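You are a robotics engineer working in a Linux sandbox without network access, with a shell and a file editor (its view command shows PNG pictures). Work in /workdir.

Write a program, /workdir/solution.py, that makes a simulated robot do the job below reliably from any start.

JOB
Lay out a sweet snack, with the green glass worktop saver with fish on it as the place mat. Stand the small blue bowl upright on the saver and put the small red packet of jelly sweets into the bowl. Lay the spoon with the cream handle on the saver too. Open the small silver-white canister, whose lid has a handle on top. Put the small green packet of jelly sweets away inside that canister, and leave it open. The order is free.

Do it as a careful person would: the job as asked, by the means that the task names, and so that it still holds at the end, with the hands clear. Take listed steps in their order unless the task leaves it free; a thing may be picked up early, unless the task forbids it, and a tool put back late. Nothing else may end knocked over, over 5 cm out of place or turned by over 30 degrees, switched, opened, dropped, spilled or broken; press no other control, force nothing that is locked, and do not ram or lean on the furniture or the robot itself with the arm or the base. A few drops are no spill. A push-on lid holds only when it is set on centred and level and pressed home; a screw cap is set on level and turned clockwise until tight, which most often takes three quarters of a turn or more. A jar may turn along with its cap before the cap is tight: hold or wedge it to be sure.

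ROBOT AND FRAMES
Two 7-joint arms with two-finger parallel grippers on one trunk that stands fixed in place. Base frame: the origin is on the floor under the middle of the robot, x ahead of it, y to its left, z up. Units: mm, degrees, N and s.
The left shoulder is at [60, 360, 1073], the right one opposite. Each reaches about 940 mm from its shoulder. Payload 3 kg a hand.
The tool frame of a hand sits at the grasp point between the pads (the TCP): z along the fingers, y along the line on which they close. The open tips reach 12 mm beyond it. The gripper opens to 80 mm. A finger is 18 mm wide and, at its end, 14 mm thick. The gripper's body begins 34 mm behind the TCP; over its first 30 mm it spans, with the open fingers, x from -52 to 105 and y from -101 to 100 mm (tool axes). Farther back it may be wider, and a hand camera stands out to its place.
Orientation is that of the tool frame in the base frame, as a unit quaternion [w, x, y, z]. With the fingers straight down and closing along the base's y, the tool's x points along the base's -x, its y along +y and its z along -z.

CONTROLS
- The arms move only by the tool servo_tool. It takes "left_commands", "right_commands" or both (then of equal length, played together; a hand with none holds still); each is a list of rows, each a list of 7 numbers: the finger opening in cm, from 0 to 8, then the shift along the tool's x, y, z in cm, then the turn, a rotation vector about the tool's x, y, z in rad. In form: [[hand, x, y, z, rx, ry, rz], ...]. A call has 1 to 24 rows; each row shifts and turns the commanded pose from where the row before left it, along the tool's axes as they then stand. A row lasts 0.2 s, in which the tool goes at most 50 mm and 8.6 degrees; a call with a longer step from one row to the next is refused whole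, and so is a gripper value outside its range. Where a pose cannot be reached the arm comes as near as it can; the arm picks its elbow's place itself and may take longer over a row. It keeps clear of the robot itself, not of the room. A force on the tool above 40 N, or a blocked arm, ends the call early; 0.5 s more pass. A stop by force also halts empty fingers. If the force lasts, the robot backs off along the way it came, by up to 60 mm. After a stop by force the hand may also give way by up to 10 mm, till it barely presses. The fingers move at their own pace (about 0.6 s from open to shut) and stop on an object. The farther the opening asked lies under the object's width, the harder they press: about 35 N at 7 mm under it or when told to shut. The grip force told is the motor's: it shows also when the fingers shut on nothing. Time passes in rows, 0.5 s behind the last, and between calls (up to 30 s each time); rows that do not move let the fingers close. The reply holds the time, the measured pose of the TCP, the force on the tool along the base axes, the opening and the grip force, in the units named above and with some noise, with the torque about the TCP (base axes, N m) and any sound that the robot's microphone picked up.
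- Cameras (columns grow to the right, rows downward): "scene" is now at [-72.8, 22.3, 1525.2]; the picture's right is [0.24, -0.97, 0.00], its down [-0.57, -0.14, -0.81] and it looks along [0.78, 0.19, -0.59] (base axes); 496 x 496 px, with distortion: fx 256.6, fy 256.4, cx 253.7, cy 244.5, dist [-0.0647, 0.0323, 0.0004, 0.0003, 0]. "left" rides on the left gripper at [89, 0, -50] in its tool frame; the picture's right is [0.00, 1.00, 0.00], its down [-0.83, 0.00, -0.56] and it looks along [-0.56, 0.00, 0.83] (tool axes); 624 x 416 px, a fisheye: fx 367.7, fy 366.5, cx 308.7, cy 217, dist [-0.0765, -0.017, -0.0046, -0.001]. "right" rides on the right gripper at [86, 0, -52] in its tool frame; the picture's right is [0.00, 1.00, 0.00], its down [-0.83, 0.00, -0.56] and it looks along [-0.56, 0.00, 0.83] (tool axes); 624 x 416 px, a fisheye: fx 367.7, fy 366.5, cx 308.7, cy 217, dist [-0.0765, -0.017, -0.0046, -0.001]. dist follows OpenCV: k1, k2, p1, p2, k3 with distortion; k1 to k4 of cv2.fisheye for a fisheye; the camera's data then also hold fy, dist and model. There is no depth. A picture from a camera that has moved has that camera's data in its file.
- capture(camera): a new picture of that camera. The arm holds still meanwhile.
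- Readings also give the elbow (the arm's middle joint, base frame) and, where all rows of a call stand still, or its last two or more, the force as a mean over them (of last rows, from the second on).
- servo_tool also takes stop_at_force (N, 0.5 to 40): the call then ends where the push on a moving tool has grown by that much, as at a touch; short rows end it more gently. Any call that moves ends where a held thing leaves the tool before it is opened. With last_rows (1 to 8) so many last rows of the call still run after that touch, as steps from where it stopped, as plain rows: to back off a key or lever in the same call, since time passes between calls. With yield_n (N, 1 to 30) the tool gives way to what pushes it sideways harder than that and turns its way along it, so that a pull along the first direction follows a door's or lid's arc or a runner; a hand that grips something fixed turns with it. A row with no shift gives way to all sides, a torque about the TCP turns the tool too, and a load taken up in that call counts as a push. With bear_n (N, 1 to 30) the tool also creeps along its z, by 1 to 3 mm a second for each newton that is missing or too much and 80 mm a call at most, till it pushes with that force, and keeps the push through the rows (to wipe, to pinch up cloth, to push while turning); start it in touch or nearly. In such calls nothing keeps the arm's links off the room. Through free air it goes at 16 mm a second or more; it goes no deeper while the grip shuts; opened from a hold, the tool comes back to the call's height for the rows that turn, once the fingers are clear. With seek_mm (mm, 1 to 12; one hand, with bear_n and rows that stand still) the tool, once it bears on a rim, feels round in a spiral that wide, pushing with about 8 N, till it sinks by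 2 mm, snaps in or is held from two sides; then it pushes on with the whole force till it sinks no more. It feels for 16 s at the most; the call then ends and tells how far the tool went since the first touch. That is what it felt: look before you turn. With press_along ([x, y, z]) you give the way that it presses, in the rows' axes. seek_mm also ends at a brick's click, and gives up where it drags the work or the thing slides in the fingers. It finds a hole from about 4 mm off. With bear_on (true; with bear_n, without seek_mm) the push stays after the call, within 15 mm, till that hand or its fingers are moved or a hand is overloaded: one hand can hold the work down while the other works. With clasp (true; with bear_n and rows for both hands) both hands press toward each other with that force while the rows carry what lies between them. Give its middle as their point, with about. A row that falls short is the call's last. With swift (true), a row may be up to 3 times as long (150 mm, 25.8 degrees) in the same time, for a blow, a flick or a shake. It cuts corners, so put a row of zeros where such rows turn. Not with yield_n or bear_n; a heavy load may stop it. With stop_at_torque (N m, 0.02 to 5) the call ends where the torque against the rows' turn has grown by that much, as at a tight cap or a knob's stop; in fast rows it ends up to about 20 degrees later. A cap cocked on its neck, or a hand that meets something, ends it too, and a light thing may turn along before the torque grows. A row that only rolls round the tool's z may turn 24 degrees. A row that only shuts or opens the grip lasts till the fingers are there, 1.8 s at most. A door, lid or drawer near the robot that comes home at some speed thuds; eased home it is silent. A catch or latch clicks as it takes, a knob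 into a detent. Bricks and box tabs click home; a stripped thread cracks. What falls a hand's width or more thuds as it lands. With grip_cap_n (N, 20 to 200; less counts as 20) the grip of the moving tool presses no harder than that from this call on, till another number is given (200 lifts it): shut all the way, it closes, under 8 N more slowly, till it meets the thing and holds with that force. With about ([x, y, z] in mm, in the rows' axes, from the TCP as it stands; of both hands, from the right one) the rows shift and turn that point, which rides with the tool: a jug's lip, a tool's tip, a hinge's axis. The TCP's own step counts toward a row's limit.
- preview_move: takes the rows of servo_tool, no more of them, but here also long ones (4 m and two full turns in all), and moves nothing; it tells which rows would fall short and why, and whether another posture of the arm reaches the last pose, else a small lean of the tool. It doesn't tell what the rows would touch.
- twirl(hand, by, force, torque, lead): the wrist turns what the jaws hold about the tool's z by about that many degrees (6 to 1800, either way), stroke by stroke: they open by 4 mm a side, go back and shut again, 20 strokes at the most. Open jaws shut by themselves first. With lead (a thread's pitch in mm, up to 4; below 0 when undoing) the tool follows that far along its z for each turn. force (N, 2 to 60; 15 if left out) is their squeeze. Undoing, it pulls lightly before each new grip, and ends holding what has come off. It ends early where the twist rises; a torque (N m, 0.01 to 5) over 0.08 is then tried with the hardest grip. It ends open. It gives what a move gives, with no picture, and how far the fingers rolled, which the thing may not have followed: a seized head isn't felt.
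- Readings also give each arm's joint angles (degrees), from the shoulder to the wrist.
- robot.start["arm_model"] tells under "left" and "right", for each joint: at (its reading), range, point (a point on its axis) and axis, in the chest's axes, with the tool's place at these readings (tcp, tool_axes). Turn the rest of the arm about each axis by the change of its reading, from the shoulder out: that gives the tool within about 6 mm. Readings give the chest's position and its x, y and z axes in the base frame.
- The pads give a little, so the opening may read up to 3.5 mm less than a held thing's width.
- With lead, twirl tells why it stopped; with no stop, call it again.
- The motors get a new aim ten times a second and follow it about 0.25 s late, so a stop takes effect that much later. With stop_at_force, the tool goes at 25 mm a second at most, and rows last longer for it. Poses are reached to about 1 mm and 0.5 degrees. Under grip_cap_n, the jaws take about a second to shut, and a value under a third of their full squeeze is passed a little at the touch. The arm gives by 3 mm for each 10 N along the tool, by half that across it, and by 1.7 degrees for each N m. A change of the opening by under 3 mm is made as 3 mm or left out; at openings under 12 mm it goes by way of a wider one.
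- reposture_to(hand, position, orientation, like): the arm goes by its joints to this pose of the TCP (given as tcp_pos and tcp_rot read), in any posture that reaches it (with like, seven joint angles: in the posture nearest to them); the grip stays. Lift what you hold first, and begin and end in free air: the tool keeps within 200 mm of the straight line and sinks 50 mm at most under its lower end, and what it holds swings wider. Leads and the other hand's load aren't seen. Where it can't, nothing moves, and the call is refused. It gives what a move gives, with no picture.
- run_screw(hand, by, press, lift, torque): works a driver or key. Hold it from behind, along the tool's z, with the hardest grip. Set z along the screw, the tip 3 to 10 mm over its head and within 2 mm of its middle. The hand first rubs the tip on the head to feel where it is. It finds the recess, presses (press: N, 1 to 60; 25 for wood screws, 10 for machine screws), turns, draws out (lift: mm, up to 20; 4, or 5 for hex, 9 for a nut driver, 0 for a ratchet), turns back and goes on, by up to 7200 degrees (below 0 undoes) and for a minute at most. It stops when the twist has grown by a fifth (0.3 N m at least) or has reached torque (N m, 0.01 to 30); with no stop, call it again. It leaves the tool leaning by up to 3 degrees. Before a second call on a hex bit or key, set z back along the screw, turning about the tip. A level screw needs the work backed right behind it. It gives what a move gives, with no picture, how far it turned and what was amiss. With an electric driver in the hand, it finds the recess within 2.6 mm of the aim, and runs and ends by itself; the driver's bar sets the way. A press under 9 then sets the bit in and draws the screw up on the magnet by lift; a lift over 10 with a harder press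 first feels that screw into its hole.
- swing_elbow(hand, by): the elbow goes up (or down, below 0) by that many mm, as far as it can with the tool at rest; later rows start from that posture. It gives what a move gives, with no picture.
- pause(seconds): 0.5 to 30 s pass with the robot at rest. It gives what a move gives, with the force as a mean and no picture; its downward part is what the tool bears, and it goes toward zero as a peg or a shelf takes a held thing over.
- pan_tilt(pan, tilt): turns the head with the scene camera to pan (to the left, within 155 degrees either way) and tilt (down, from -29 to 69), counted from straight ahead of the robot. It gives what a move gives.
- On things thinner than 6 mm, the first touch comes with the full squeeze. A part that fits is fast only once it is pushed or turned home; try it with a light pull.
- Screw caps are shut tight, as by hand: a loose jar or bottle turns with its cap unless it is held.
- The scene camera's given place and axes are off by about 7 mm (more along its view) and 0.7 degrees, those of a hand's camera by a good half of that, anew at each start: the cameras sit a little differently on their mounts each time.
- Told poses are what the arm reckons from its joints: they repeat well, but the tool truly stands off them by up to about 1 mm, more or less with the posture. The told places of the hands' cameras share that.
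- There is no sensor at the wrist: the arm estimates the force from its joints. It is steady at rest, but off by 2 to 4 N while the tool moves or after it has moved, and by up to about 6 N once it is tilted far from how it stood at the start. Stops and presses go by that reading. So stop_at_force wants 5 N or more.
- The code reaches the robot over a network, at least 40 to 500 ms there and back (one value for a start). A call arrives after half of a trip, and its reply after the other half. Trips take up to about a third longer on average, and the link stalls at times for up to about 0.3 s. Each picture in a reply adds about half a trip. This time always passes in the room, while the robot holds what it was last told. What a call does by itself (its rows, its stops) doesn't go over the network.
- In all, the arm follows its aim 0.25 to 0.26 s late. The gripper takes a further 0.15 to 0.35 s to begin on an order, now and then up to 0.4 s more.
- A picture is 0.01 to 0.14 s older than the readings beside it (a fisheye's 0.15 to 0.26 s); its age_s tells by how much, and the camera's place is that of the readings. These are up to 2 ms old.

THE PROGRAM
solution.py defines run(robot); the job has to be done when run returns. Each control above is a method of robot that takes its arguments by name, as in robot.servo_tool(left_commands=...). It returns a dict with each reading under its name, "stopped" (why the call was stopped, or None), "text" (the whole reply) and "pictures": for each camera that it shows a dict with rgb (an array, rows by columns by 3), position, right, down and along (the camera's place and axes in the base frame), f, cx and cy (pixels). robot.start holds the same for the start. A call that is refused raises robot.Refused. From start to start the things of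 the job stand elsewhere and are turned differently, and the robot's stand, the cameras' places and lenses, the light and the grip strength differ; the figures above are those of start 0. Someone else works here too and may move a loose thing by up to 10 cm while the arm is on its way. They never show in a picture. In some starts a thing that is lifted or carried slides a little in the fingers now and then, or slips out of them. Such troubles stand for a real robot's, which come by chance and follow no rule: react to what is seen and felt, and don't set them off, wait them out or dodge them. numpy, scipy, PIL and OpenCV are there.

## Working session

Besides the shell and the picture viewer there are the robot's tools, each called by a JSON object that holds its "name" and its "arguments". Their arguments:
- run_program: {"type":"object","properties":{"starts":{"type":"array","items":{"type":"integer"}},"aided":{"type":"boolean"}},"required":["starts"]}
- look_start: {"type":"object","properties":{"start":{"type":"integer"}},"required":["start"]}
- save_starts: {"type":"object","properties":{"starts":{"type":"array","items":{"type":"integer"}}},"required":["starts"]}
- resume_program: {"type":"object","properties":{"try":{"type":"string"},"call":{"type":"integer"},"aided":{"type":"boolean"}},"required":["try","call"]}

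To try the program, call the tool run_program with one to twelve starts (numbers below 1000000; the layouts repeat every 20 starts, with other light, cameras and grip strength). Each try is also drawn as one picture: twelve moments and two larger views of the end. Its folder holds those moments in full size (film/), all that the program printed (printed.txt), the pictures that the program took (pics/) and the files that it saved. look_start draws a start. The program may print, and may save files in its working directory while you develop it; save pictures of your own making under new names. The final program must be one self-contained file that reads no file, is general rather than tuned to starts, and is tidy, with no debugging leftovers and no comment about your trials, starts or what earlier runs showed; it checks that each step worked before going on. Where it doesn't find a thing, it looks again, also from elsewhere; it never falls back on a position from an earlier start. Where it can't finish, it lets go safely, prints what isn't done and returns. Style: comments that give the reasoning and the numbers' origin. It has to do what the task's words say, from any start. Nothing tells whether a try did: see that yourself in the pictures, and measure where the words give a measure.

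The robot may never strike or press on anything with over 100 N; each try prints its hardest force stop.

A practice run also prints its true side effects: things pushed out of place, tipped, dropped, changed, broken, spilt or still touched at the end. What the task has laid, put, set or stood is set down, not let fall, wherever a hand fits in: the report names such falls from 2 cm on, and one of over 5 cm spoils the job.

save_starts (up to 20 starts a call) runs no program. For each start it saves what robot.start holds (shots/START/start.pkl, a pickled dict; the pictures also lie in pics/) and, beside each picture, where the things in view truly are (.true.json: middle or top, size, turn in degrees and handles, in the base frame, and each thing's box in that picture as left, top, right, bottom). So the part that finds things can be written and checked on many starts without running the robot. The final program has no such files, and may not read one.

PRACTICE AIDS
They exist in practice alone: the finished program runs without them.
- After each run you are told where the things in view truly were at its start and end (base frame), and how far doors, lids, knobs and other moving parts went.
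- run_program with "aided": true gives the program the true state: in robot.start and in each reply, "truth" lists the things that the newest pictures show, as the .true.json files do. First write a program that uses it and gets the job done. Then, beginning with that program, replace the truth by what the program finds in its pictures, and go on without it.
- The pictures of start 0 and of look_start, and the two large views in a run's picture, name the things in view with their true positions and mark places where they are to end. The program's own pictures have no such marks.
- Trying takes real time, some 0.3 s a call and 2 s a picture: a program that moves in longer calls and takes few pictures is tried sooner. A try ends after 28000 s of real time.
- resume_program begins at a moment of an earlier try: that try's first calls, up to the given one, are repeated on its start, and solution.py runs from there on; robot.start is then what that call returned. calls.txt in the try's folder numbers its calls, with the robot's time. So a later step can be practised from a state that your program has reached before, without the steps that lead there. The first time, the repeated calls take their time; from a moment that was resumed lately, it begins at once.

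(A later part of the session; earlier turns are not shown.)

```bash
cd /workdir; sed -n 145,180p runs/009_start14/printed.txt | cut -c1-330
```

```text
   #128 t267 l rows 4  p [ 584.9  -13.8 1031.5] q [   2   12   35  120  -38   30 -126] w 59.8 F [-0.3, 1.3, 1.3] 
   #129 t270 l rows 9 g p [606.  -17.5 992. ] q [   5   19   31  116  -46   28 -121] w 59.8 F [-0.4, 0.0, 2.3] 
   #130 t271 l rows 1  p [605.9 -17.6 992.2] q [   5   19   32  116  -45   28 -121] w 29.8 F [-0.2, 0.4, 1.5] 
TAKE green packet ('left', array([605.9, -17.6, 992.2, -10.7,  27.8,  -0.1]), 29.8) t 271.2
   #131 t273 l rows 18  p [ 606.1  -16.8 1066.7] q [   1   12   36  114  -34   34 -131] w 0.0 F [0.1, -0.6, 0.7] stopped in row 5 (left hand): the held thing left the tool; the commanded pose is now the measured one
Setback: the green packet slipped out of the left hand.
   #132 t275 l rows 8  p [ 599.9  -17.1 1280. ] q [   1   -1   37  103  -29   46 -132] w 0.0 F [-0.4, -1.0, -0.4] 
 LOOK #133 l [ 600  -17 1280   -6   42    0] cpu 0.4: saver 1,2 0d | bowl 3,-1 | spoon 4,8 4d | red p 2,-1,z-9 | green 4,-0 2d | lid 3,-0 | canis 3,0 | bottl 4,1 | jar at [994 192 985]
   #134 t279 l rows 8  p [ 565.   -14.3 1071.1] q [   3    5   36  121  -31   33 -127] w 0.0 F [0.6, 0.4, 2.4] 
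   #135 t281 l rows 1  p [ 564.7  -14.1 1070.6] q [   3    5   36  121  -31   33 -127] w 60.0 F [0.0, 0.3, 2.1] 
 LOOK #136 l [ 565  -14 1071   -8   28    0] cpu 0.4: green 1,-1 0d | lid 2,-2
   #137 t284 l rows 3  p [ 581.6  -15.1 1031.9] q [   4   12   34  120  -38   30 -125] w 60.0 F [-1.1, -0.3, 1.1] 
   #138 t286 l rows 10 g p [603.  -19.  992.3] q [   6   19   30  116  -46   29 -120] w 60.0 F [0.2, 0.2, 0.9] 
   #139 t288 l rows 1  p [603.  -18.9 992.2] q [   6   19   30  116  -46   29 -120] w 29.8 F [0.3, 0.2, 1.1] 
TAKE green packet ('left', array([603. , -18.9, 992.2,  -9.7,  27.9,   0. ]), 29.8) t 287.9
   #140 t292 l rows 18  p [ 805.1    3.9 1149.8] q [   2   38   35   70  -34   45 -158] w 29.8 F [-0.3, 0.3, 0.8] 
 LOOK #141 l [ 805    4 1150  -20   35    0] cpu 0.2: HELD green packet [ 0. -1. -3.] tilt [89] | lid 2,-2 | canis!! 171,158 | bottl 2,-0 | jar at [991 194 985]
Setback: there is no room for the green packet.
   #142 t295 l rows 10  p [ 676.2   47.5 1034. ] q [  -9   20   37  111  -33   27 -150] w 29.8 F [3.7, -0.9, 25.9] 
   #143 t296 l rows 24 g p [ 675.6   48.8 1034.2] q [  -9   20   38  112  -32   28 -151] w 29.8 F [0.1, 1.1, 3.1] stopped in row 2 (left hand): the force on the tool changed by as much as was asked; the commanded pose now li
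PUT green packet left [ 675.6   48.8 1034.2  -20.2   27.7    0.5] foot 949.6 F [0.1, 1.1, 3.1]
   #144 t302 l rows 1  p [ 675.2   48.1 1042.8] q [ -10   20   38  111  -31   28 -152] w 60.2 F [-0.3, -1.1, 16.6] 
   #145 t303 l rows 5 g p [ 664.2   53.4 1054.3] q [ -12   16   40  114  -28   29 -154] w 70.8 F [-0.2, 0.5, -2.5] 
   #146 t305 l rows 3  p [ 644.1   59.1 1105.5] q [ -16    8   45  115  -17   32 -160] w 70.8 F [-1.3, 1.3, -1.3] 
   #147 t307 l rows 7  p [ 624.2   50.  1280.1] q [ -15   -6   45  108  -22   41 -139] w 71.0 F [0.5, 1.6, -2.0] 
 LOOK #148 l [ 624   50 1280   -2   42    0] cpu 0.3: saver 1,3 -0d | bowl 5,4 | spoon 4,6 4d | red p 4,4,z-9 | bottl 3,-0
   #149 t309 l rows 6  p [ 629.9  -89.9 1279.5] q [   1   18   50   84  -48   57 -124] w 71.0 F [0.4, 0.3, -1.9] 
   #150 ELBOW left q [  13   14   35   85  -41   54 -127] [191.0, 282.1, 1361.9]
 LOOK #151 l [ 630  -90 1279   -7   42    0] cpu 0.3: saver 0,5 -0d | bowl 2,2 | spoon 3,10 7d | red p 1,2,z-9 | bottl 3,2 | jar at [994 194 985]
   #152 t313 l rows 11  p [ 659.5  279.4 1279.7] q [  -4  -13   12  117  -14   35 -155] w 71.0 F [-1.5, -0.3, -2.0] 
 LOOK #153 l [ 660  279 1280    8   42    0] cpu 0.2: bottl 3,-1 | jar at [992 187 985]
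   #154 t316 l rows 8  p [ 701.8   60.6 1279. ] q [   5    8   25   93  -32   46 -136] w 71.0 F [-0.9, 0.2, -1.9] 
 LOOK #155 l [ 702   61 1279    0   42    0] cpu 0.4: saver!! 1,60 0d | spoon 3,5 3d | jar at [988 189 985]
   #156 t320 l rows 13  p [ 520.6  471.1 1281.1] q [  -6  -37   -5  138  -13   37 -166] w 71.0 F [0.1, -0.8, -1.8] 
   #157 t322 r rows 8  p [ 580.8 -229.6 1279.3] q [  25  -24   -7  127  -28   41 -142] w 79.9 F [0.1, -1.8, -1.5] 
 LOOK #158 r [ 581 -230 1279   -5   42    0] cpu 0.2: red p 2,1,z-9 | lid -4,1 | bottl at [796 141 925]
```

```bash
cd /workdir; grep -n -v '^   #' runs/009_start7/printed.txt | cut -c1-250 | head -64
```

```text
4: LOOK #4 r [ 631  -90 1281    1   42    0] cpu 0.5: corner [ 539. -269.] vs [533.0, -272.0] | saver -1,6 -0d | bowl -2,4 | spoon -1,6 -1d | red p -2,4 -1d | green -1,6 0d | lid -2,3 | canis -2,3 | bottl -1,5 | jar at [987 138 985]
7: LOOK #7 l [ 660  280 1281    9   42    0] cpu 0.3: saver 0,3 -0d | bowl -0,0 | spoon 0,5 -2d | red p -1,2 -0d | bottl -0,1 | jar at [988 131 985]
10: LOOK #10 l [ 566  -91 1012   78    0    0] cpu 0.4: spoon -1,1 -0d | red p 1,-1 -0d | green -2,-4 4d
14:TAKE spoon ('left', array([567.9, -98.8, 924. ,  79.1,  -0.1,  -0.2]), 12.8) t 30.2
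18: LOOK #17 l [712 150 955 180   0   0] cpu 0.1: HELD spoon [-1. -1.  0.] tilt [0]
21:PUT spoon left [712.2 151.  930.  179.7  -0.1  -0.1] foot 915.9 F [0.6, -0.5, 0.9]
27: LOOK #25 l [ 639  151 1280    2   42    0] cpu 0.5: saver 1,3 -0d | bowl 0,2 | spoon -1,3 0d | red p 0,2 -0d | green -1,3 1d | bottl 1,2
30: LOOK #28 l [ 804  254 1040   90    0  -21] cpu 0.2: bowl -2,1 | jar at [998 114 985]
34:TAKE bowl ('left', array([834.5, 254.3, 958.4,  89.9,   0.3, -21.2]), 6.4) t 65.2
36: LOOK #33 l [641 311 989  90   0 -21] cpu 0.1: HELD bowl [-0. -2.  1.] tilt []
39:PUT bowl left [642.9 311.5 964.2  89.6   0.5 -21.3] foot 915.7 F [0.6, 0.4, -2.0]
44: LOOK #40 l [ 662  311 1280   10   42    0] cpu 0.6: saver -1,3 -0d | bowl -1,4 | spoon -2,2 0d | red p -0,2 -0d | bottl 0,1 | jar at [988 131 985]
47: LOOK #43 l [ 714  -29 1019   93  -12    0] cpu 0.4: red p -1,-1 -1d
51:TAKE red packet ('left', array([711.9, -47.6, 931. ,  91.8, -11.5,  -0.3]), 59.6) t 93.4
53: LOOK #48 l [ 711  316 1014   90  -12    0] cpu 0.2: bowl -1,3 | spoon!! -162,134,z-6 -90d | HELD red packet [ 1. -0. -0.] tilt [0]
56:PUT red packet left [711.8 315.5 962.8  90.1 -13.6  -0.1] foot 941.4 F [1.1, 0.2, -0.1]
61: LOOK #55 l [ 661  315 1280   10   42    0] cpu 0.4: saver -1,3 -0d | bowl -1,3 | red p 0,1,z-9 | bottl -1,2 | jar at [987 132 985]
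62:TAKE green packet None t 113.1
66: LOOK #59 r [ 688 -281 1020 -269   12    0] cpu 0.3: green -0,-0 1d
70:TAKE green packet ('right', array([ 687.8, -257.6,  931.6, -272.3,   11.9,    0.5]), 59.6) t 134.8
73: LOOK #65 r [ 670  -69  957 -240   12    1] cpu 0.1: HELD green packet [ 1. -0. -3.] tilt [0]
76:PUT green packet right [ 669.7  -68.4  931.4 -240.    11.9    0.5] foot 906.9 F [1.5, -0.9, -1.1]
80:Setback: there is no handy place for the green packet.
84: LOOK #74 r [ 782 -166 1158  -30   20    0] cpu 0.6: green 1,7 -1d | lid 0,2 | canis 0,2 | bottl 1,4
88:TAKE lid ('right', array([ 810.2, -182.5, 1073.4,  -29.8,   20.2,    0.3]), 20.0) t 171.0
90: LOOK #79 r [787 -20 978 -20  20   0] cpu 0.1: HELD lid [-0.  2.  1.] tilt [0]
93:PUT lid right [786.5 -20.5 952.6 -19.8  20.1   0.4] foot 910.0 F [0.5, 0.0, 3.8]
98: LOOK #86 r [ 699 -182 1279   -4   42    0] cpu 0.4: saver -1,8 -1d | red p 0,-0,z-9 | lid -0,4 | canis -1,4 | bottl at [799  83 931] | jar at [987 139 985]
101: LOOK #89 l [ 639  250 1280    7   42    0] cpu 0.6: saver 1,2 -1d | bowl 0,1 | red p 1,-1,z-9 | green -2,-1 -9d | lid at [787 -23 932] | bottl -0,-1 | jar at [989 128 985]
103: LOOK #91 l [ 600  287 1280    8   42    0] cpu 0.5: saver -1,3 -0d | bowl -2,2 | red p -1,0,z-9 | green -1,1 -9d | lid at [787 -20 932] | bottl at [799  80 931]
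105: LOOK #93 l [ 632  -91 1280   -7   42    0] cpu 0.6: saver 2,2 -0d | bowl 3,-3 | spoon 1,2 1d | red p 4,-5,z-9 | green 3,0 -0d | canis 0,-1 | bottl 2,0 | jar at [992 134 985]
109: LOOK #97 r [616  30 992 -60  45   0] cpu 0.4: green 1,2 0d | lid 2,3
113:TAKE green packet ('right', array([645.1, -24.4, 928.5, -60.2,  45.2,   0.7]), 59.6) t 217.2
115:Setback: the right arm did not get where it was sent.
119: LOOK #105 r [ 608  -41 1278    3   42    0] cpu 0.6: saver -3,8 0d | bowl -3,5 | spoon -4,9 0d | red p -2,3,z-9 | green -2,6 -0d | lid -2,6 | bottl -2,7
122: LOOK #108 r [599  38 992 -58  45   0] cpu 0.5: green 0,1 -0d | lid -1,2
126:TAKE green packet ('right', array([636. , -19.3, 928.4, -58.3,  45.5,   0. ]), 59.6) t 239.2
128: LOOK #113 r [613 -47 998 -60 -45  -1] cpu 0.1: HELD green packet [ 1.  0. -1.] tilt [90]
131:PUT green packet right [613.  -45.8 972.1 -60.1 -44.4   0.1] foot 909.2 F [1.0, -0.3, -1.6]
137: LOOK #121 r [ 600  -44 1280    3   42    0] cpu 0.3: saver -3,7 -0d | bowl -3,5 | spoon -3,8 1d | red p -2,3,z-9 | green -0,5 4d | lid -1,4 | bottl -2,6
140: LOOK #124 r [ 601  -44 1080   30    8    0] cpu 0.3: green -8,-1 2d
144:TAKE green packet ('right', array([602.7, -44.6, 992.1,  27.5,   7.8,   0.2]), 29.6) t 270.6
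146: LOOK #129 r [ 807 -182 1151   10   15    0] cpu 0.2: spoon -4,8 -1d | HELD green packet [-18.  -2.  11.] tilt [89] | lid -2,4 | canis 0,3
151:Setback: the green packet met something on its way down.
153: LOOK #135 r [ 606  -43 1004    0   38    0] cpu 0.1: spoon -2,4 1d | HELD green packet [-11.   1.  -4.] tilt [89]
157: LOOK #139 r [ 600  -44 1280    3   42    0] cpu 0.3: saver -3,7 -0d | bowl -2,4 | spoon -3,7 1d | red p -1,2,z-9 | green -0,4 -88d | lid -1,5 | bottl -2,6
160: LOOK #142 r [ 628  -40 1081    2    8    0] cpu 0.4: spoon -1,2 7d | green -9,3 -90d
164:TAKE green packet ('right', array([631. , -41. , 993. ,   0. ,   7.9,  -0.2]), 29.6) t 308.9
166: LOOK #147 r [ 805 -183 1151   10   15    0] cpu 0.2: spoon -4,10 -3d | HELD green packet [-9.  0. -1.] tilt [89] | lid -1,3 | bottl at [801  72 931]
168: LOOK #149 r [ 806 -182 1210   10   15    0] cpu 0.2: saver!! -66,-58 90d | spoon -3,9 -3d | HELD green packet [-15.  -1.   4.] tilt [89] | lid -2,3 | canis -0,2 | bottl at [800  79 931]
170: LOOK #151 r [ 838 -178 1140    0   35    0] cpu 0.2: spoon -5,9 -1d | HELD green packet [-10.   1.   1.] tilt [89] | lid -1,3 | canis!! 27,-126 | bottl -0,-5
171:Setback: there is no room for the green packet.
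174:PUT green packet right [ 602.9  -42.5 1020.8    0.    22.4   -0.8] foot 943.9 F [-0.4, 1.0, 4.9]
180: LOOK #159 r [ 599  -43 1280    3   42    0] cpu 0.2: saver!! 0,16 1d | bowl -2,2 | spoon 6,5 1d | red p -1,-0,z-9
182: LOOK #161 r [ 630  -90 1280    0   42    0] cpu 0.8: saver -1,11 -0d | bowl -2,3 | spoon -3,7 2d | red p -1,1,z-9 | green!! -137,-198,z-278 -55d | canis!! 143,-203,z-247 | bottl -2,6 | jar at [987 140 985]
183:TAKE green packet None t 339.0
185: LOOK #163 r [ 532 -301 1076  -68    0    0] cpu 0.2: spoon 4,8 8d
187: LOOK #165 r [ 600 -302 1280   -9   42    0] cpu 0.5: saver!! 63,-53 -89d | spoon -1,9 3d | green!! -37,-3,z-298 19d | lid at [788 -13 932] | bottl at [800  83 931]
188:Setback: the green packet lies otherwise than it seemed.
190: LOOK #167 r [ 600 -230  998  -94   46    1] cpu 0.1: 
192:Setback: the right arm did not get where it was sent.
194: LOOK #170 r [ 600 -324 1280  -10   42    0] cpu 0.2: spoon -2,6 5d | bottl at [799  82 931]
196: LOOK #172 r [ 630  -89 1280    1   42    0] cpu 0.2: saver!! 3,131 -3d | bowl -3,3 | spoon 7,10,z-6 2d | red p -2,1,z-9 | jar at [987 140 985]
199: LOOK #175 l [ 660  280 1279    8   42    0] cpu 0.2: saver -0,3 -0d | bowl -1,3 | spoon -3,3 0d | red p 0,1,z-9 | lid at [787 -16 932] | bottl -0,1 | jar at [988 132 985]
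```

```bash
cd /workdir; ps aux --sort=-%cpu | head -5; cut -c1-230 runs/009_start3/printed.txt | head -100
```

```text
USER       PID %CPU %MEM    VSZ   RSS TTY      STAT START   TIME COMMAND
root      3475  0.2  0.0      0     0 ?        I    11:48   0:00 [kdamond.0]
root         1  0.2  0.3  65624 13288 ?        S<Ll 05:48   0:59 /process_api --firecracker-init --addr 0.0.0.0:2024 --max-ws-buffer-size 32768 --block-local-connections --log-vsock-port 5002 --control-vsock-port 5001 --listen-vsock-port 2024 --tcp-readiness-only --auth-required
root        15  0.0  0.0      0     0 ?        I    05:48   0:12 [rcu_preempt]
   #1 t6 l rows 24  p [ 520.1  469.2 1280.7] q [  27  -44  -30  136  -44   47 -144] w 79.9 F [1.1, 0.9, 2.0] 
   #2 t9 r rows 14  p [ 546.3 -119.4 1317.9] q [ 22   9  14  70 -21 112 -61] w 79.9 F [0.9, 0.0, -0.2] 
   #3 t12 r rows 14  p [ 629.9  -90.  1279.3] q [  19   -7    9  110  -26   42 -138] w 79.9 F [1.8, 0.2, 0.0] 
 LOOK #4 r [ 630  -90 1279    1   42    0] cpu 0.5: corner [ 539. -267.] vs [533, -272] | saver 0,9 -0d | bowl 0,3 | red p -1,5 1d | green 0,4 -0d | lid 0,3 | canis 0,3 | bottl at [800 221 931] | jar at [993 279 985]
   #5 t16 r rows 12  p [ 518.2 -469.1 1279.4] q [   8  -39  -17  138  -27   40 -155] w 79.9 F [0.4, 0.9, 0.8] 
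   #6 t18 l rows 8  p [ 661.3  280.9 1280.2] q [  42  -14  -30  116  -31   40 -144] w 79.9 F [1.5, -0.2, 1.5] 
 LOOK #7 l [ 661  281 1280    8   42    0] cpu 0.4: saver -1,3 1d | bowl -1,2 | red p 2,3 -1d | green 3,2 -8d | canis!! 113,19 | bottl 1,2
   #8 t22 l rows 11  p [ 630.5  -89.5 1279.8] q [  56   12  -16   86  -26   49 -134] w 79.9 F [0.9, 0.1, 0.8] 
 LOOK #9 l [ 630  -90 1280   -7   42    0] cpu 0.5: bowl -2,-3 | red p 1,2 2d | green 3,-0 0d | bottl at [800 217 931] | jar at [992 279 985]
   #10 t25 l rows 11  p [ 661.7  279.2 1281.3] q [  44  -14  -31  116  -31   39 -144] w 79.9 F [1.3, 0.4, 0.5] 
 LOOK #11 l [ 662  279 1281    8   42    0] cpu 0.8: saver -1,3 1d | bowl -1,3 | red p 2,3 -1d | green 3,3 -8d | canis!! 114,24 | bottl 1,3
   #12 t29 l rows 8  p [ 700.6   60.1 1279.3] q [  49    8  -22   94  -22   43 -142] w 79.9 F [1.2, -0.2, 2.0] 
 LOOK #13 l [ 701   60 1279    0   42    0] cpu 0.5: saver 0,1 -0d | bowl 2,1 | spoon 2,1 -1d | red p 2,0 0d | lid!! 81,-64,z-121 | bottl 2,2 | jar at [989 274 985]
   #14 t34 l rows 15  p [ 600.8   74.7 1013.8] q [ 51  15 -25 109   7  57 -68] w 79.9 F [1.8, -1.8, 0.9] 
   #15 t35 l rows 1  p [ 601.6   74.6 1014. ] q [ 51  16 -25 108   7  58 -68] w 30.2 F [-0.2, -1.0, 2.1] 
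 LOOK #16 l [ 602   75 1014   89    0    0] cpu 0.4: spoon -1,1 -1d | red p -2,-1 1d
   #17 t38 l rows 3  p [597.7  74.8 968.2] q [ 52  18 -26 112  10  52 -70] w 30.2 F [1.7, -0.6, 0.7] 
   #18 t40 l rows 9 g p [598.9  73.5 924. ] q [ 51  23 -24 113  12  47 -71] w 30.2 F [-0.4, -0.7, 1.3] 
   #19 t41 l rows 1  p [598.9  73.4 924.5] q [ 51  23 -24 113  12  47 -71] w 13.3 F [0.7, -0.3, 2.5] 
TAKE spoon ('left', array([598.9,  73.4, 924.5,  89.4,   0.3,   0. ]), 13.3) t 41.2
   #20 t46 l rows 23  p [713.3 286.7 954.7] q [ 42  33 -42  99  26  58  -9] w 13.0 F [0.8, -0.8, 1.2] 
 LOOK #21 l [713 287 955 180   0   0] cpu 0.1: HELD spoon [-1. -0.  4.] tilt []
   #22 t48 l rows 2  p [712.2 286.3 955.8] q [ 43  33 -42  99  25  58  -9] w 13.0 F [1.7, -1.3, 1.1] 
   #23 t51 l rows 16 g p [713.8 286.5 932. ] q [ 41  35 -41 100  27  56 -10] w 13.0 F [1.5, -1.4, 1.8] stopped in row 12 (left hand): the force on the tool changed by as much as was asked; the commanded pose now l
PUT spoon left [713.8 286.5 932.  180.3   0.2  -0. ] foot 917.3 F [1.5, -1.4, 1.8]
   #24 t52 l rows 1  p [713.3 286.2 932.1] q [ 42  35 -41 100  27  56  -9] w 39.1 F [0.1, -0.5, 1.9] 
   #25 t54 l rows 5 g p [713.1 285.6 957.2] q [ 42  32 -42  99  25  58  -8] w 39.1 F [1.1, 0.7, -0.3] 
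   #26 t55 l rows 3  p [ 713.9  286.7 1001.9] q [ 42  29 -43  97  22  63  -7] w 39.1 F [0.9, -1.6, 0.1] 
   #27 t58 l rows 14  p [ 676.9  286.8 1143.2] q [ 43  17 -35  90 -11  81 -76] w 39.1 F [0.1, -0.5, 2.0] 
   #28 t62 l rows 14  p [ 641.3  285.5 1279.9] q [  53  -20  -38  119  -40   43 -138] w 39.1 F [0.9, 0.2, 1.4] 
 LOOK #29 l [ 641  286 1280    8   42    0] cpu 0.7: saver -0,1 0d | bowl -1,3 | spoon -1,1 1d | red p 3,2 -1d | green 4,0 -7d | canis!! 110,22 | bottl 2,2
   #30 t72 l rows 15  p [ 802.5  394.  1040.6] q [  31   33  -41   92   31   44 -110] w 39.1 F [0.7, -0.2, 1.7] 
   #31 t73 l rows 1  p [ 802.4  393.9 1040.8] q [  31   32  -41   92   31   44 -110] w 36.0 F [1.4, -0.6, 1.1] 
 LOOK #32 l [ 802  394 1041   90    0  -21] cpu 0.2: bowl -2,2 | jar at [997 254 985]
   #33 t81 l rows 3  p [817.7 391.2 999.3] q [  29   38  -39   90   35   42 -112] w 36.0 F [-1.0, -0.2, 2.1] 
   #34 t84 l rows 10 g p [834.1 392.  957.1] q [  25   44  -35   86   37   40 -113] w 36.0 F [0.4, -0.2, 0.9] 
   #35 t85 l rows 1  p [834.3 391.7 957.6] q [  26   44  -36   86   37   39 -113] w 6.4 F [1.1, -0.9, 2.3] 
TAKE bowl ('left', array([834.3, 391.7, 957.6,  89.9,   0.3, -21.1]), 6.4) t 84.9
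   #36 t89 l rows 13  p [620.3 405.4 988.2] q [  49    3  -53  137   10   20 -102] w 6.4 F [0.8, -1.1, -1.2] 
 LOOK #37 l [620 405 988  90   0 -21] cpu 0.1: HELD bowl [ 0. -1.  1.] tilt []
   #38 t90 l rows 2  p [620.3 407.  988.6] q [  49    3  -53  137   10   20 -102] w 6.4 F [0.9, -1.1, -1.2] 
   #39 t94 l rows 16 g p [621.3 405.6 963.4] q [  50    8  -52  137   22   17 -110] w 6.4 F [0.8, -1.2, -0.9] stopped in row 13 (left hand): the force on the tool changed by as much as was asked; the commanded pose now l
PUT bowl left [621.3 405.6 963.4  90.7   0.4 -21.3] foot 915.7 F [0.8, -1.2, -0.9]
   #40 t95 l rows 1  p [621.3 405.5 963.4] q [  50    8  -52  137   22   17 -110] w 31.5 F [0.4, -0.5, 0.5] 
   #41 t96 l rows 5 g p [611.8 405.  985.9] q [ 54   1 -58 139   6  19 -99] w 31.5 F [0.7, -0.6, 0.1] 
   #42 t98 l rows 3  p [ 596.   405.  1028.9] q [ 49 -11 -54 140 -16  26 -83] w 31.5 F [1.8, -1.6, -0.3] 
   #43 t101 l rows 14  p [ 640.5  406.9 1280.2] q [  54  -27  -49  119  -46   44 -140] w 31.5 F [2.0, -0.3, 1.2] 
 LOOK #44 l [ 640  407 1280   14   42    0] cpu 0.4: saver -1,2 0d | bowl 0,2 | spoon -0,1 0d | red p 3,2 -1d | bottl 2,2 | jar at [990 271 985]
   #45 t105 l rows 13  p [ 743.7   78.3 1020.4] q [  45   44  -35   68   24   75 -125] w 31.5 F [0.9, 0.0, 0.6] 
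   #46 t106 l rows 1  p [ 743.9   77.8 1020.5] q [  45   43  -35   69   24   75 -125] w 79.7 F [0.3, -0.2, 1.1] 
 LOOK #47 l [ 744   78 1020   43    0    0] cpu 0.6: red p -1,-0 -0d | green -5,-6 2d
   #48 t109 l rows 3  p [746.   79.2 976.3] q [  46   46  -35   72   26   70 -128] w 79.7 F [0.8, 0.1, -0.3] 
   #49 t112 l rows 10 g p [745.8  79.1 931.6] q [  45   48  -33   74   26   66 -129] w 79.7 F [0.8, 0.0, 1.6] 
   #50 t113 l rows 1  p [745.8  78.6 932. ] q [  45   48  -33   74   26   66 -129] w 59.9 F [0.6, -0.1, 1.2] 
TAKE red packet ('left', array([745.8,  78.6, 932. ,  41.7,  -0.1,   0.4]), 59.9) t 113.3
   #51 t118 l rows 19  p [ 689.1  409.6 1015.3] q [  37   24  -46  103   19   62 -157] w 59.9 F [0.7, -0.2, 0.3] 
 LOOK #52 l [ 689  410 1015   40    0    0] cpu 0.1: bowl 2,3 | HELD red packet [-2. -1. -2.] tilt [0] | bottl -1,-1
   #53 t119 l rows 2  p [ 693.4  412.6 1018.7] q [  36   24  -46  102   20   62 -157] w 59.9 F [0.4, 0.9, 0.4] 
   #54 t125 l rows 24 g p [693.7 412.1 963. ] q [  35   29  -44  105   23   56 -159] w 59.9 F [1.3, -1.6, 1.7] stopped in row 24 (left hand): the force on the tool changed by as much as was asked; the commanded pose now l
PUT red packet left [693.7 412.1 963.   39.9   0.4   0.7] foot 938.7 F [1.3, -1.6, 1.7]
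   #55 t126 l rows 1  p [692.7 411.7 962.9] q [  35   29  -44  105   23   56 -159] w 67.9 F [2.3, 0.1, 1.4] 
   #56 t128 l rows 6 g p [693.1 411.9 988.4] q [  35   26  -45  104   21   58 -158] w 67.9 F [0.5, -0.8, -0.5] 
   #57 t129 l rows 3  p [ 693.   411.1 1032.5] q [  36   23  -46  101   18   63 -156] w 67.9 F [0.9, 0.0, 2.3] 
   #58 t132 l rows 9  p [ 643.5  413.6 1280.4] q [  46  -23  -44  119  -39   41 -145] w 67.9 F [1.7, -0.8, 0.0] 
 LOOK #59 l [ 644  414 1280   15   42    0] cpu 0.5: saver -1,1 0d | bowl 0,3 | spoon -1,1 1d | red p -2,0,z-7 | bottl 2,2 | jar at [988 272 985]
   #60 t136 l rows 6  p [ 520.1  469.3 1279.5] q [  32  -46  -33  136  -48   50 -141] w 67.9 F [0.3, -0.8, 2.2] 
   #61 t140 r rows 15  p [600.4 -19.3 990.9] q [ 18  34  34  91 -57  90 -47] w 79.9 F [1.2, -0.2, -1.6] 
   #62 t141 r rows 1  p [600.4 -19.3 991. ] q [ 18  34  34  91 -57  90 -47] w 79.9 F [1.2, -0.2, -1.6] 
 LOOK #63 r [600 -19 991 -66  45   0] cpu 0.4: green 1,-1 0d
   #64 t144 r rows 3  p [619.7 -42.2 960.1] q [ 15  37  34  92 -60  88 -46] w 79.9 F [1.2, -0.9, -2.4] 
   #65 t148 r rows 9 g p [631.6 -70.3 927.3] q [ 12  38  32  95 -61  83 -45] w 79.9 F [-0.4, -0.8, -1.2] 
   #66 t149 r rows 1  p [631.5 -70.3 927.2] q [ 12  38  32  95 -61  83 -45] w 59.8 F [0.3, -1.1, -0.9] 
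TAKE green packet ('right', array([631.5, -70.3, 927.2, -67.5,  45. ,  -0.1]), 59.8) t 149.3
   #67 t185 r rows 24  p [678.  -42.9 998.8] q [-26  56  63  83  -2  68 -95] w 59.8 F [-2.2, -0.7, -0.3] 
 LOOK #68 r [678 -43 999 -60 -45   0] cpu 0.2: HELD green packet [-2.  4. -0.] tilt [90]
   #69 t216 r rows 2  p [680.7 -47.5 997.4] q [-26  56  62  82  -2  70 -96] w 59.8 F [-0.5, -0.3, -0.3] 
   #70 t219 r rows 16 g p [680.7 -46.5 972.4] q [-26  58  61  83  -3  68 -97] w 59.8 F [-0.3, -2.5, 1.0] stopped in row 12 (right hand): the force on the tool changed by as much as was asked; the commanded pose now 
PUT green packet right [680.7 -46.5 972.4 -60.  -46.   -0.1] foot 910.7 F [-0.3, -2.5, 1.0]
   #71 t220 r rows 1  p [680.7 -46.5 972.4] q [-26  58  61  83  -3  68 -97] w 79.8 F [-0.7, -2.4, 1.0] 
   #72 t222 r rows 6 g p [690.  -62.8 989.8] q [-26  58  62  80  -2  71 -97] w 79.8 F [-0.6, -2.1, 0.4] 
   #73 t223 r rows 3  p [ 705.1  -90.3 1020.8] q [-27  57  62  75  -2  77 -97] w 79.8 F [-0.1, -0.5, 1.0] 
   #74 t227 r rows 16  p [ 628.6  -41.  1280.2] q [ -40   -9   69  106  -15   41 -143] w 79.8 F [0.6, 0.6, 0.0] 
   #75 ELBOW right q [ -41   -9   69  106  -16   41 -143] [95.9, -288.9, 1389.9]
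 LOOK #76 r [ 630  -41 1280    3   42    0] cpu 0.5: saver -2,8 -0d | spoon -3,8 1d | red p -1,0,z-7 | green 0,3 -0d | lid!! 103,-21,z-121 | bottl at [799 220 931] | jar at [990 276 985]
TAKE green packet None t 227.7
   #77 t235 r rows 12  p [ 678.8  -41.4 1075.4] q [-12  39  56  78 -32  79 -76] w 79.8 F [0.1, 0.4, -0.2] 
 LOOK #78 r [ 679  -41 1075  -60    0    0] cpu 0.4: green -2,3 13d | bottl 3,8
   #79 t238 r rows 5  p [ 677.5  -40.8 1031.5] q [-15  42  58  83 -36  74 -87] w 79.8 F [-0.1, 0.5, 0.9] 
   #80 t241 r rows 10 g p [675.7 -40.5 986.2] q [-14  44  56  87 -38  69 -85] w 79.8 F [-1.4, -0.1, 1.1] 
   #81 t242 r rows 1  p [675.8 -40.6 986.4] q [-14  44  56  87 -38  69 -85] w 64.1 F [-0.3, -0.5, 0.7] 
   #82 t244 r rows 1  p [675.8 -40.6 986.4] q [-14  44  56  87 -38  69 -85] w 79.9 F [-0.2, -0.4, 0.7] 
   #83 t245 r rows 5  p [ 677.1  -40.6 1076.1] q [-14  40  58  79 -34  79 -88] w 79.9 F [0.8, -0.3, -0.3] 
Setback: the right hand did not get hold of the green packet.
   #84 t248 r rows 11  p [ 626.3  -38.7 1279.9] q [ -65   12  105  103  -46   51 -125] w 79.9 F [1.2, 1.4, 0.8] 
   #85 ELBOW right q [ -86    5  121  104  -36   47 -130] [129.0, -342.2, 1392.0]
 LOOK #86 r [ 627  -40 1280    3   42   -1] cpu 0.4: saver -2,9 0d | spoon -2,8 1d | red p -1,0,z-7 | green -0,5 -21d | lid!! 105,-21,z-121 | bottl at [799 221 931] | jar at [991 278 985]
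TAKE green packet None t 249.4
   #87 t258 r rows 12  p [ 678.   -39.1 1076.1] q [-116  -37  129   78   29   78 -108] w 79.9 F [1.2, -0.5, -1.4] 
 LOOK #88 r [ 678  -39 1076  -60    0    0] cpu 0.3: green!! -15,28,z-27 -11d | bottl 3,5
Setback: the green packet lies otherwise than it seemed.
```

```bash
cd /workdir; cat dev/vw.py; python3 dev/vw.py 3 1 9_start14:124 9_start14:133 9_start14:141 9_start7:86 9_start7:129 9_start7:147 9_start7:149 9_start7:151 9_start7:121 2>&1 | tail -3; cat dev/ev.py dev/t8.py
```

```text
import pickle,glob,sys,json,time
import numpy as np
exec(''.join(open(f).read() for f in sorted(glob.glob('/workdir/src/*.py'))))
sys.path.insert(0,'/workdir/dev'); from mont import mont
np.set_printoptions(suppress=True,linewidth=200,legacy='1.25',precision=2)
def load(f):
    r=pickle.load(open(f,'rb'))
    for k in('known','truth','found','load'):
        if r.get(k): r[k]={n:Solid(*v) for n,v in r[k].items()}
    r['view']=lambda: mk(r); r['f']=f
    return r
def mk(r):
    v=View(r['pic'],r['pose'],r['width'],r['shift'])
    if r['held']: v.hide(r['load']['l'].out_of(r['pose']))
    return v
def rgb(v):
    g=v.light+5.18; im=np.exp(np.dstack([g+v.red,g,g+v.blue]))-8
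    im=np.clip(im,0,255); im[~v.valid]=im[~v.valid]*0.4+(60,0,60)
    return np.ascontiguousarray(im.astype(np.uint8))
def wire(im,v,s,col):
    if (s.centre-v.eye)@v.axes[:,2]>0: cv2.polylines(im,[cv2.convexHull(v.pixels(s.corners()).round().astype(np.int32))],True,col,1)
def ev(e): return np.dstack([(np.clip(e,0,1)*255).astype(np.uint8)]*3)
def path(a):
    if a.endswith('.pkl'): return a
    run,n=a.split(':'); return glob.glob(f'/workdir/runs/{int(run):03d}_*/view{int(n):03d}.pkl')[0]
if __name__=='__main__':
    ims=[]
    for a in sys.argv[3:]:
        r=load(path(a)); im=r['pic']['rgb'].copy(); cv2.putText(im,a,(5,20),0,0.6,(255,255,0),2); ims.append(im)
    mont(ims,'/workdir/v/a.png',int(sys.argv[1]),float(sys.argv[2]))
    run,n=a.split(':'); return glob.glob(f'/workdir/runs/{int(run):03d}_*/view{int(n):03d}.pkl')[0]
                                                          ~~~^^^^^
ValueError: invalid literal for int() with base 10: '9_start14'
exec(open('/workdir/dev/vw.py').read().split("if __name__")[0])
NAMES=('saver','bowl','spoon','red packet','green packet','lid','canister','bottle top','jar')
def judge(r,found,v,quiet=False):
    th=r['truth'] or {}; msg=[]; nbad=nmiss=0
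    for n in NAMES:
        f,t=found.get(n),th.get(n)
        if n==r['held']: continue
        if f is not None and t is not None:
            e=f.centre-t.centre; ey=0 if f.rounded else wrap(f.yaw-t.yaw) if n=='spoon' else wrap(2*(f.yaw-t.yaw))/2
            bad=length(e)>14 or (abs(ey)>12 and f.size[2]<80) or (f.size!=t.size).any()
            if n in PACKETS and f.rounded: bad=length(e[:2])>35
            nbad+=bad
            if bad or not quiet: msg.append(f"{n[:5]}{'!!' if bad else ''} {e[0]:.0f},{e[1]:.0f}"+(f",z{e[2]:.0f}" if abs(e[2])>2 else '')+('' if f.rounded else f" {ey:.0f}d"))
        elif f is not None:
            k=r['known'].get(n); odd=k is not None and apart(f,k)>25
            if odd or not quiet: msg.append(f"{n[:5]}{'??' if odd else ''} at {f.centre.round().astype(int)}")
        elif t is not None:
            sh=v.mean(v.light,t)[1] if (t.centre-v.eye)@v.axes[:,2]>0 else 0
            if sh>0.8 and not(n=='lid' and 0): msg.append(f"[{n[:5]} missed {sh:.1f}]"); nmiss+=1
    return msg,nbad,nmiss
def one(f,quiet):
    r=load(f); v=r['view'](); t0=time.time(); found=sightings(v,r['known'],r['held'],r.get('lost',set())); dt=time.time()-t0
    msg,b,m=judge(r,found,r['view'](),quiet)
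    if 'worktop' in found and r.get('corner'):
        e=found['worktop'].corners().min(0)[:2]-r['corner']
        if length(e)>12 or not quiet: msg.append(f'corner {e}')
    return f"{f[14:17]}:{f[-7:-4]} z{r['pose'][2]:.0f} {r['held'] or ''}: "+' | '.join(msg),len(msg),b,m
if __name__=='__main__':
    from multiprocessing import Pool
    quiet='-q' in sys.argv; fs=[]
    for a in sys.argv[1:]:
        if a=='-q': continue
        fs+= [path(a)] if ':' in a else sorted(glob.glob(f'/workdir/runs/{int(a):03d}_*/view*.pkl'))
    B=Mi=0
    with Pool(2) as p:
        for s,n,b,m in p.imap(partial(one,quiet=quiet),fs):
            B+=b; Mi+=m
            if n: print(s)
    print('views',len(fs),'bad',B,'missed',Mi)
exec(open('/workdir/dev/vw.py').read().split("if __name__")[0])
ims=[]
for arg in sys.argv[1:]:
    a,*es=arg.split(',')
    r=load(path(a)); v=r['view'](); im=rgb(v); f=sightings(r['view'](),r['known'],r['held'],r.get('lost',set()))
    for n,s in (r['truth'] or {}).items(): wire(im,v,s,(255,255,0))
    for n,s in f.items():
        if n not in fixtures(0,0): wire(im,v,s,(255,0,255))
    cv2.putText(im,a,(5,20),0,0.6,(255,255,0),2)
    ims+=[im[:520]]+[ev(getattr(v,e)()*v.valid)[:520] for e in es]
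mont(ims,'/workdir/v/a.png',min(len(ims),2 if len(ims)<7 else 3),1 if len(ims)<7 else 0.8)
```

```bash
cd /workdir; mv runs/009_start3 runs/103_start3; mv runs/009_start7 runs/107_start7; mv runs/009_start14 runs/114_start14; ln -s 103_start3 runs/009_start3;  ln -s 107_start7 runs/009_start7; ln -s 114_start14 runs/009_start14; python3 dev/vw.py 3 1 114:124 114:133 114:141 107:86 107:129 107:147 107:149 107:151 107:121 103:7 103:13 103:76
```

```text
(no output)
```

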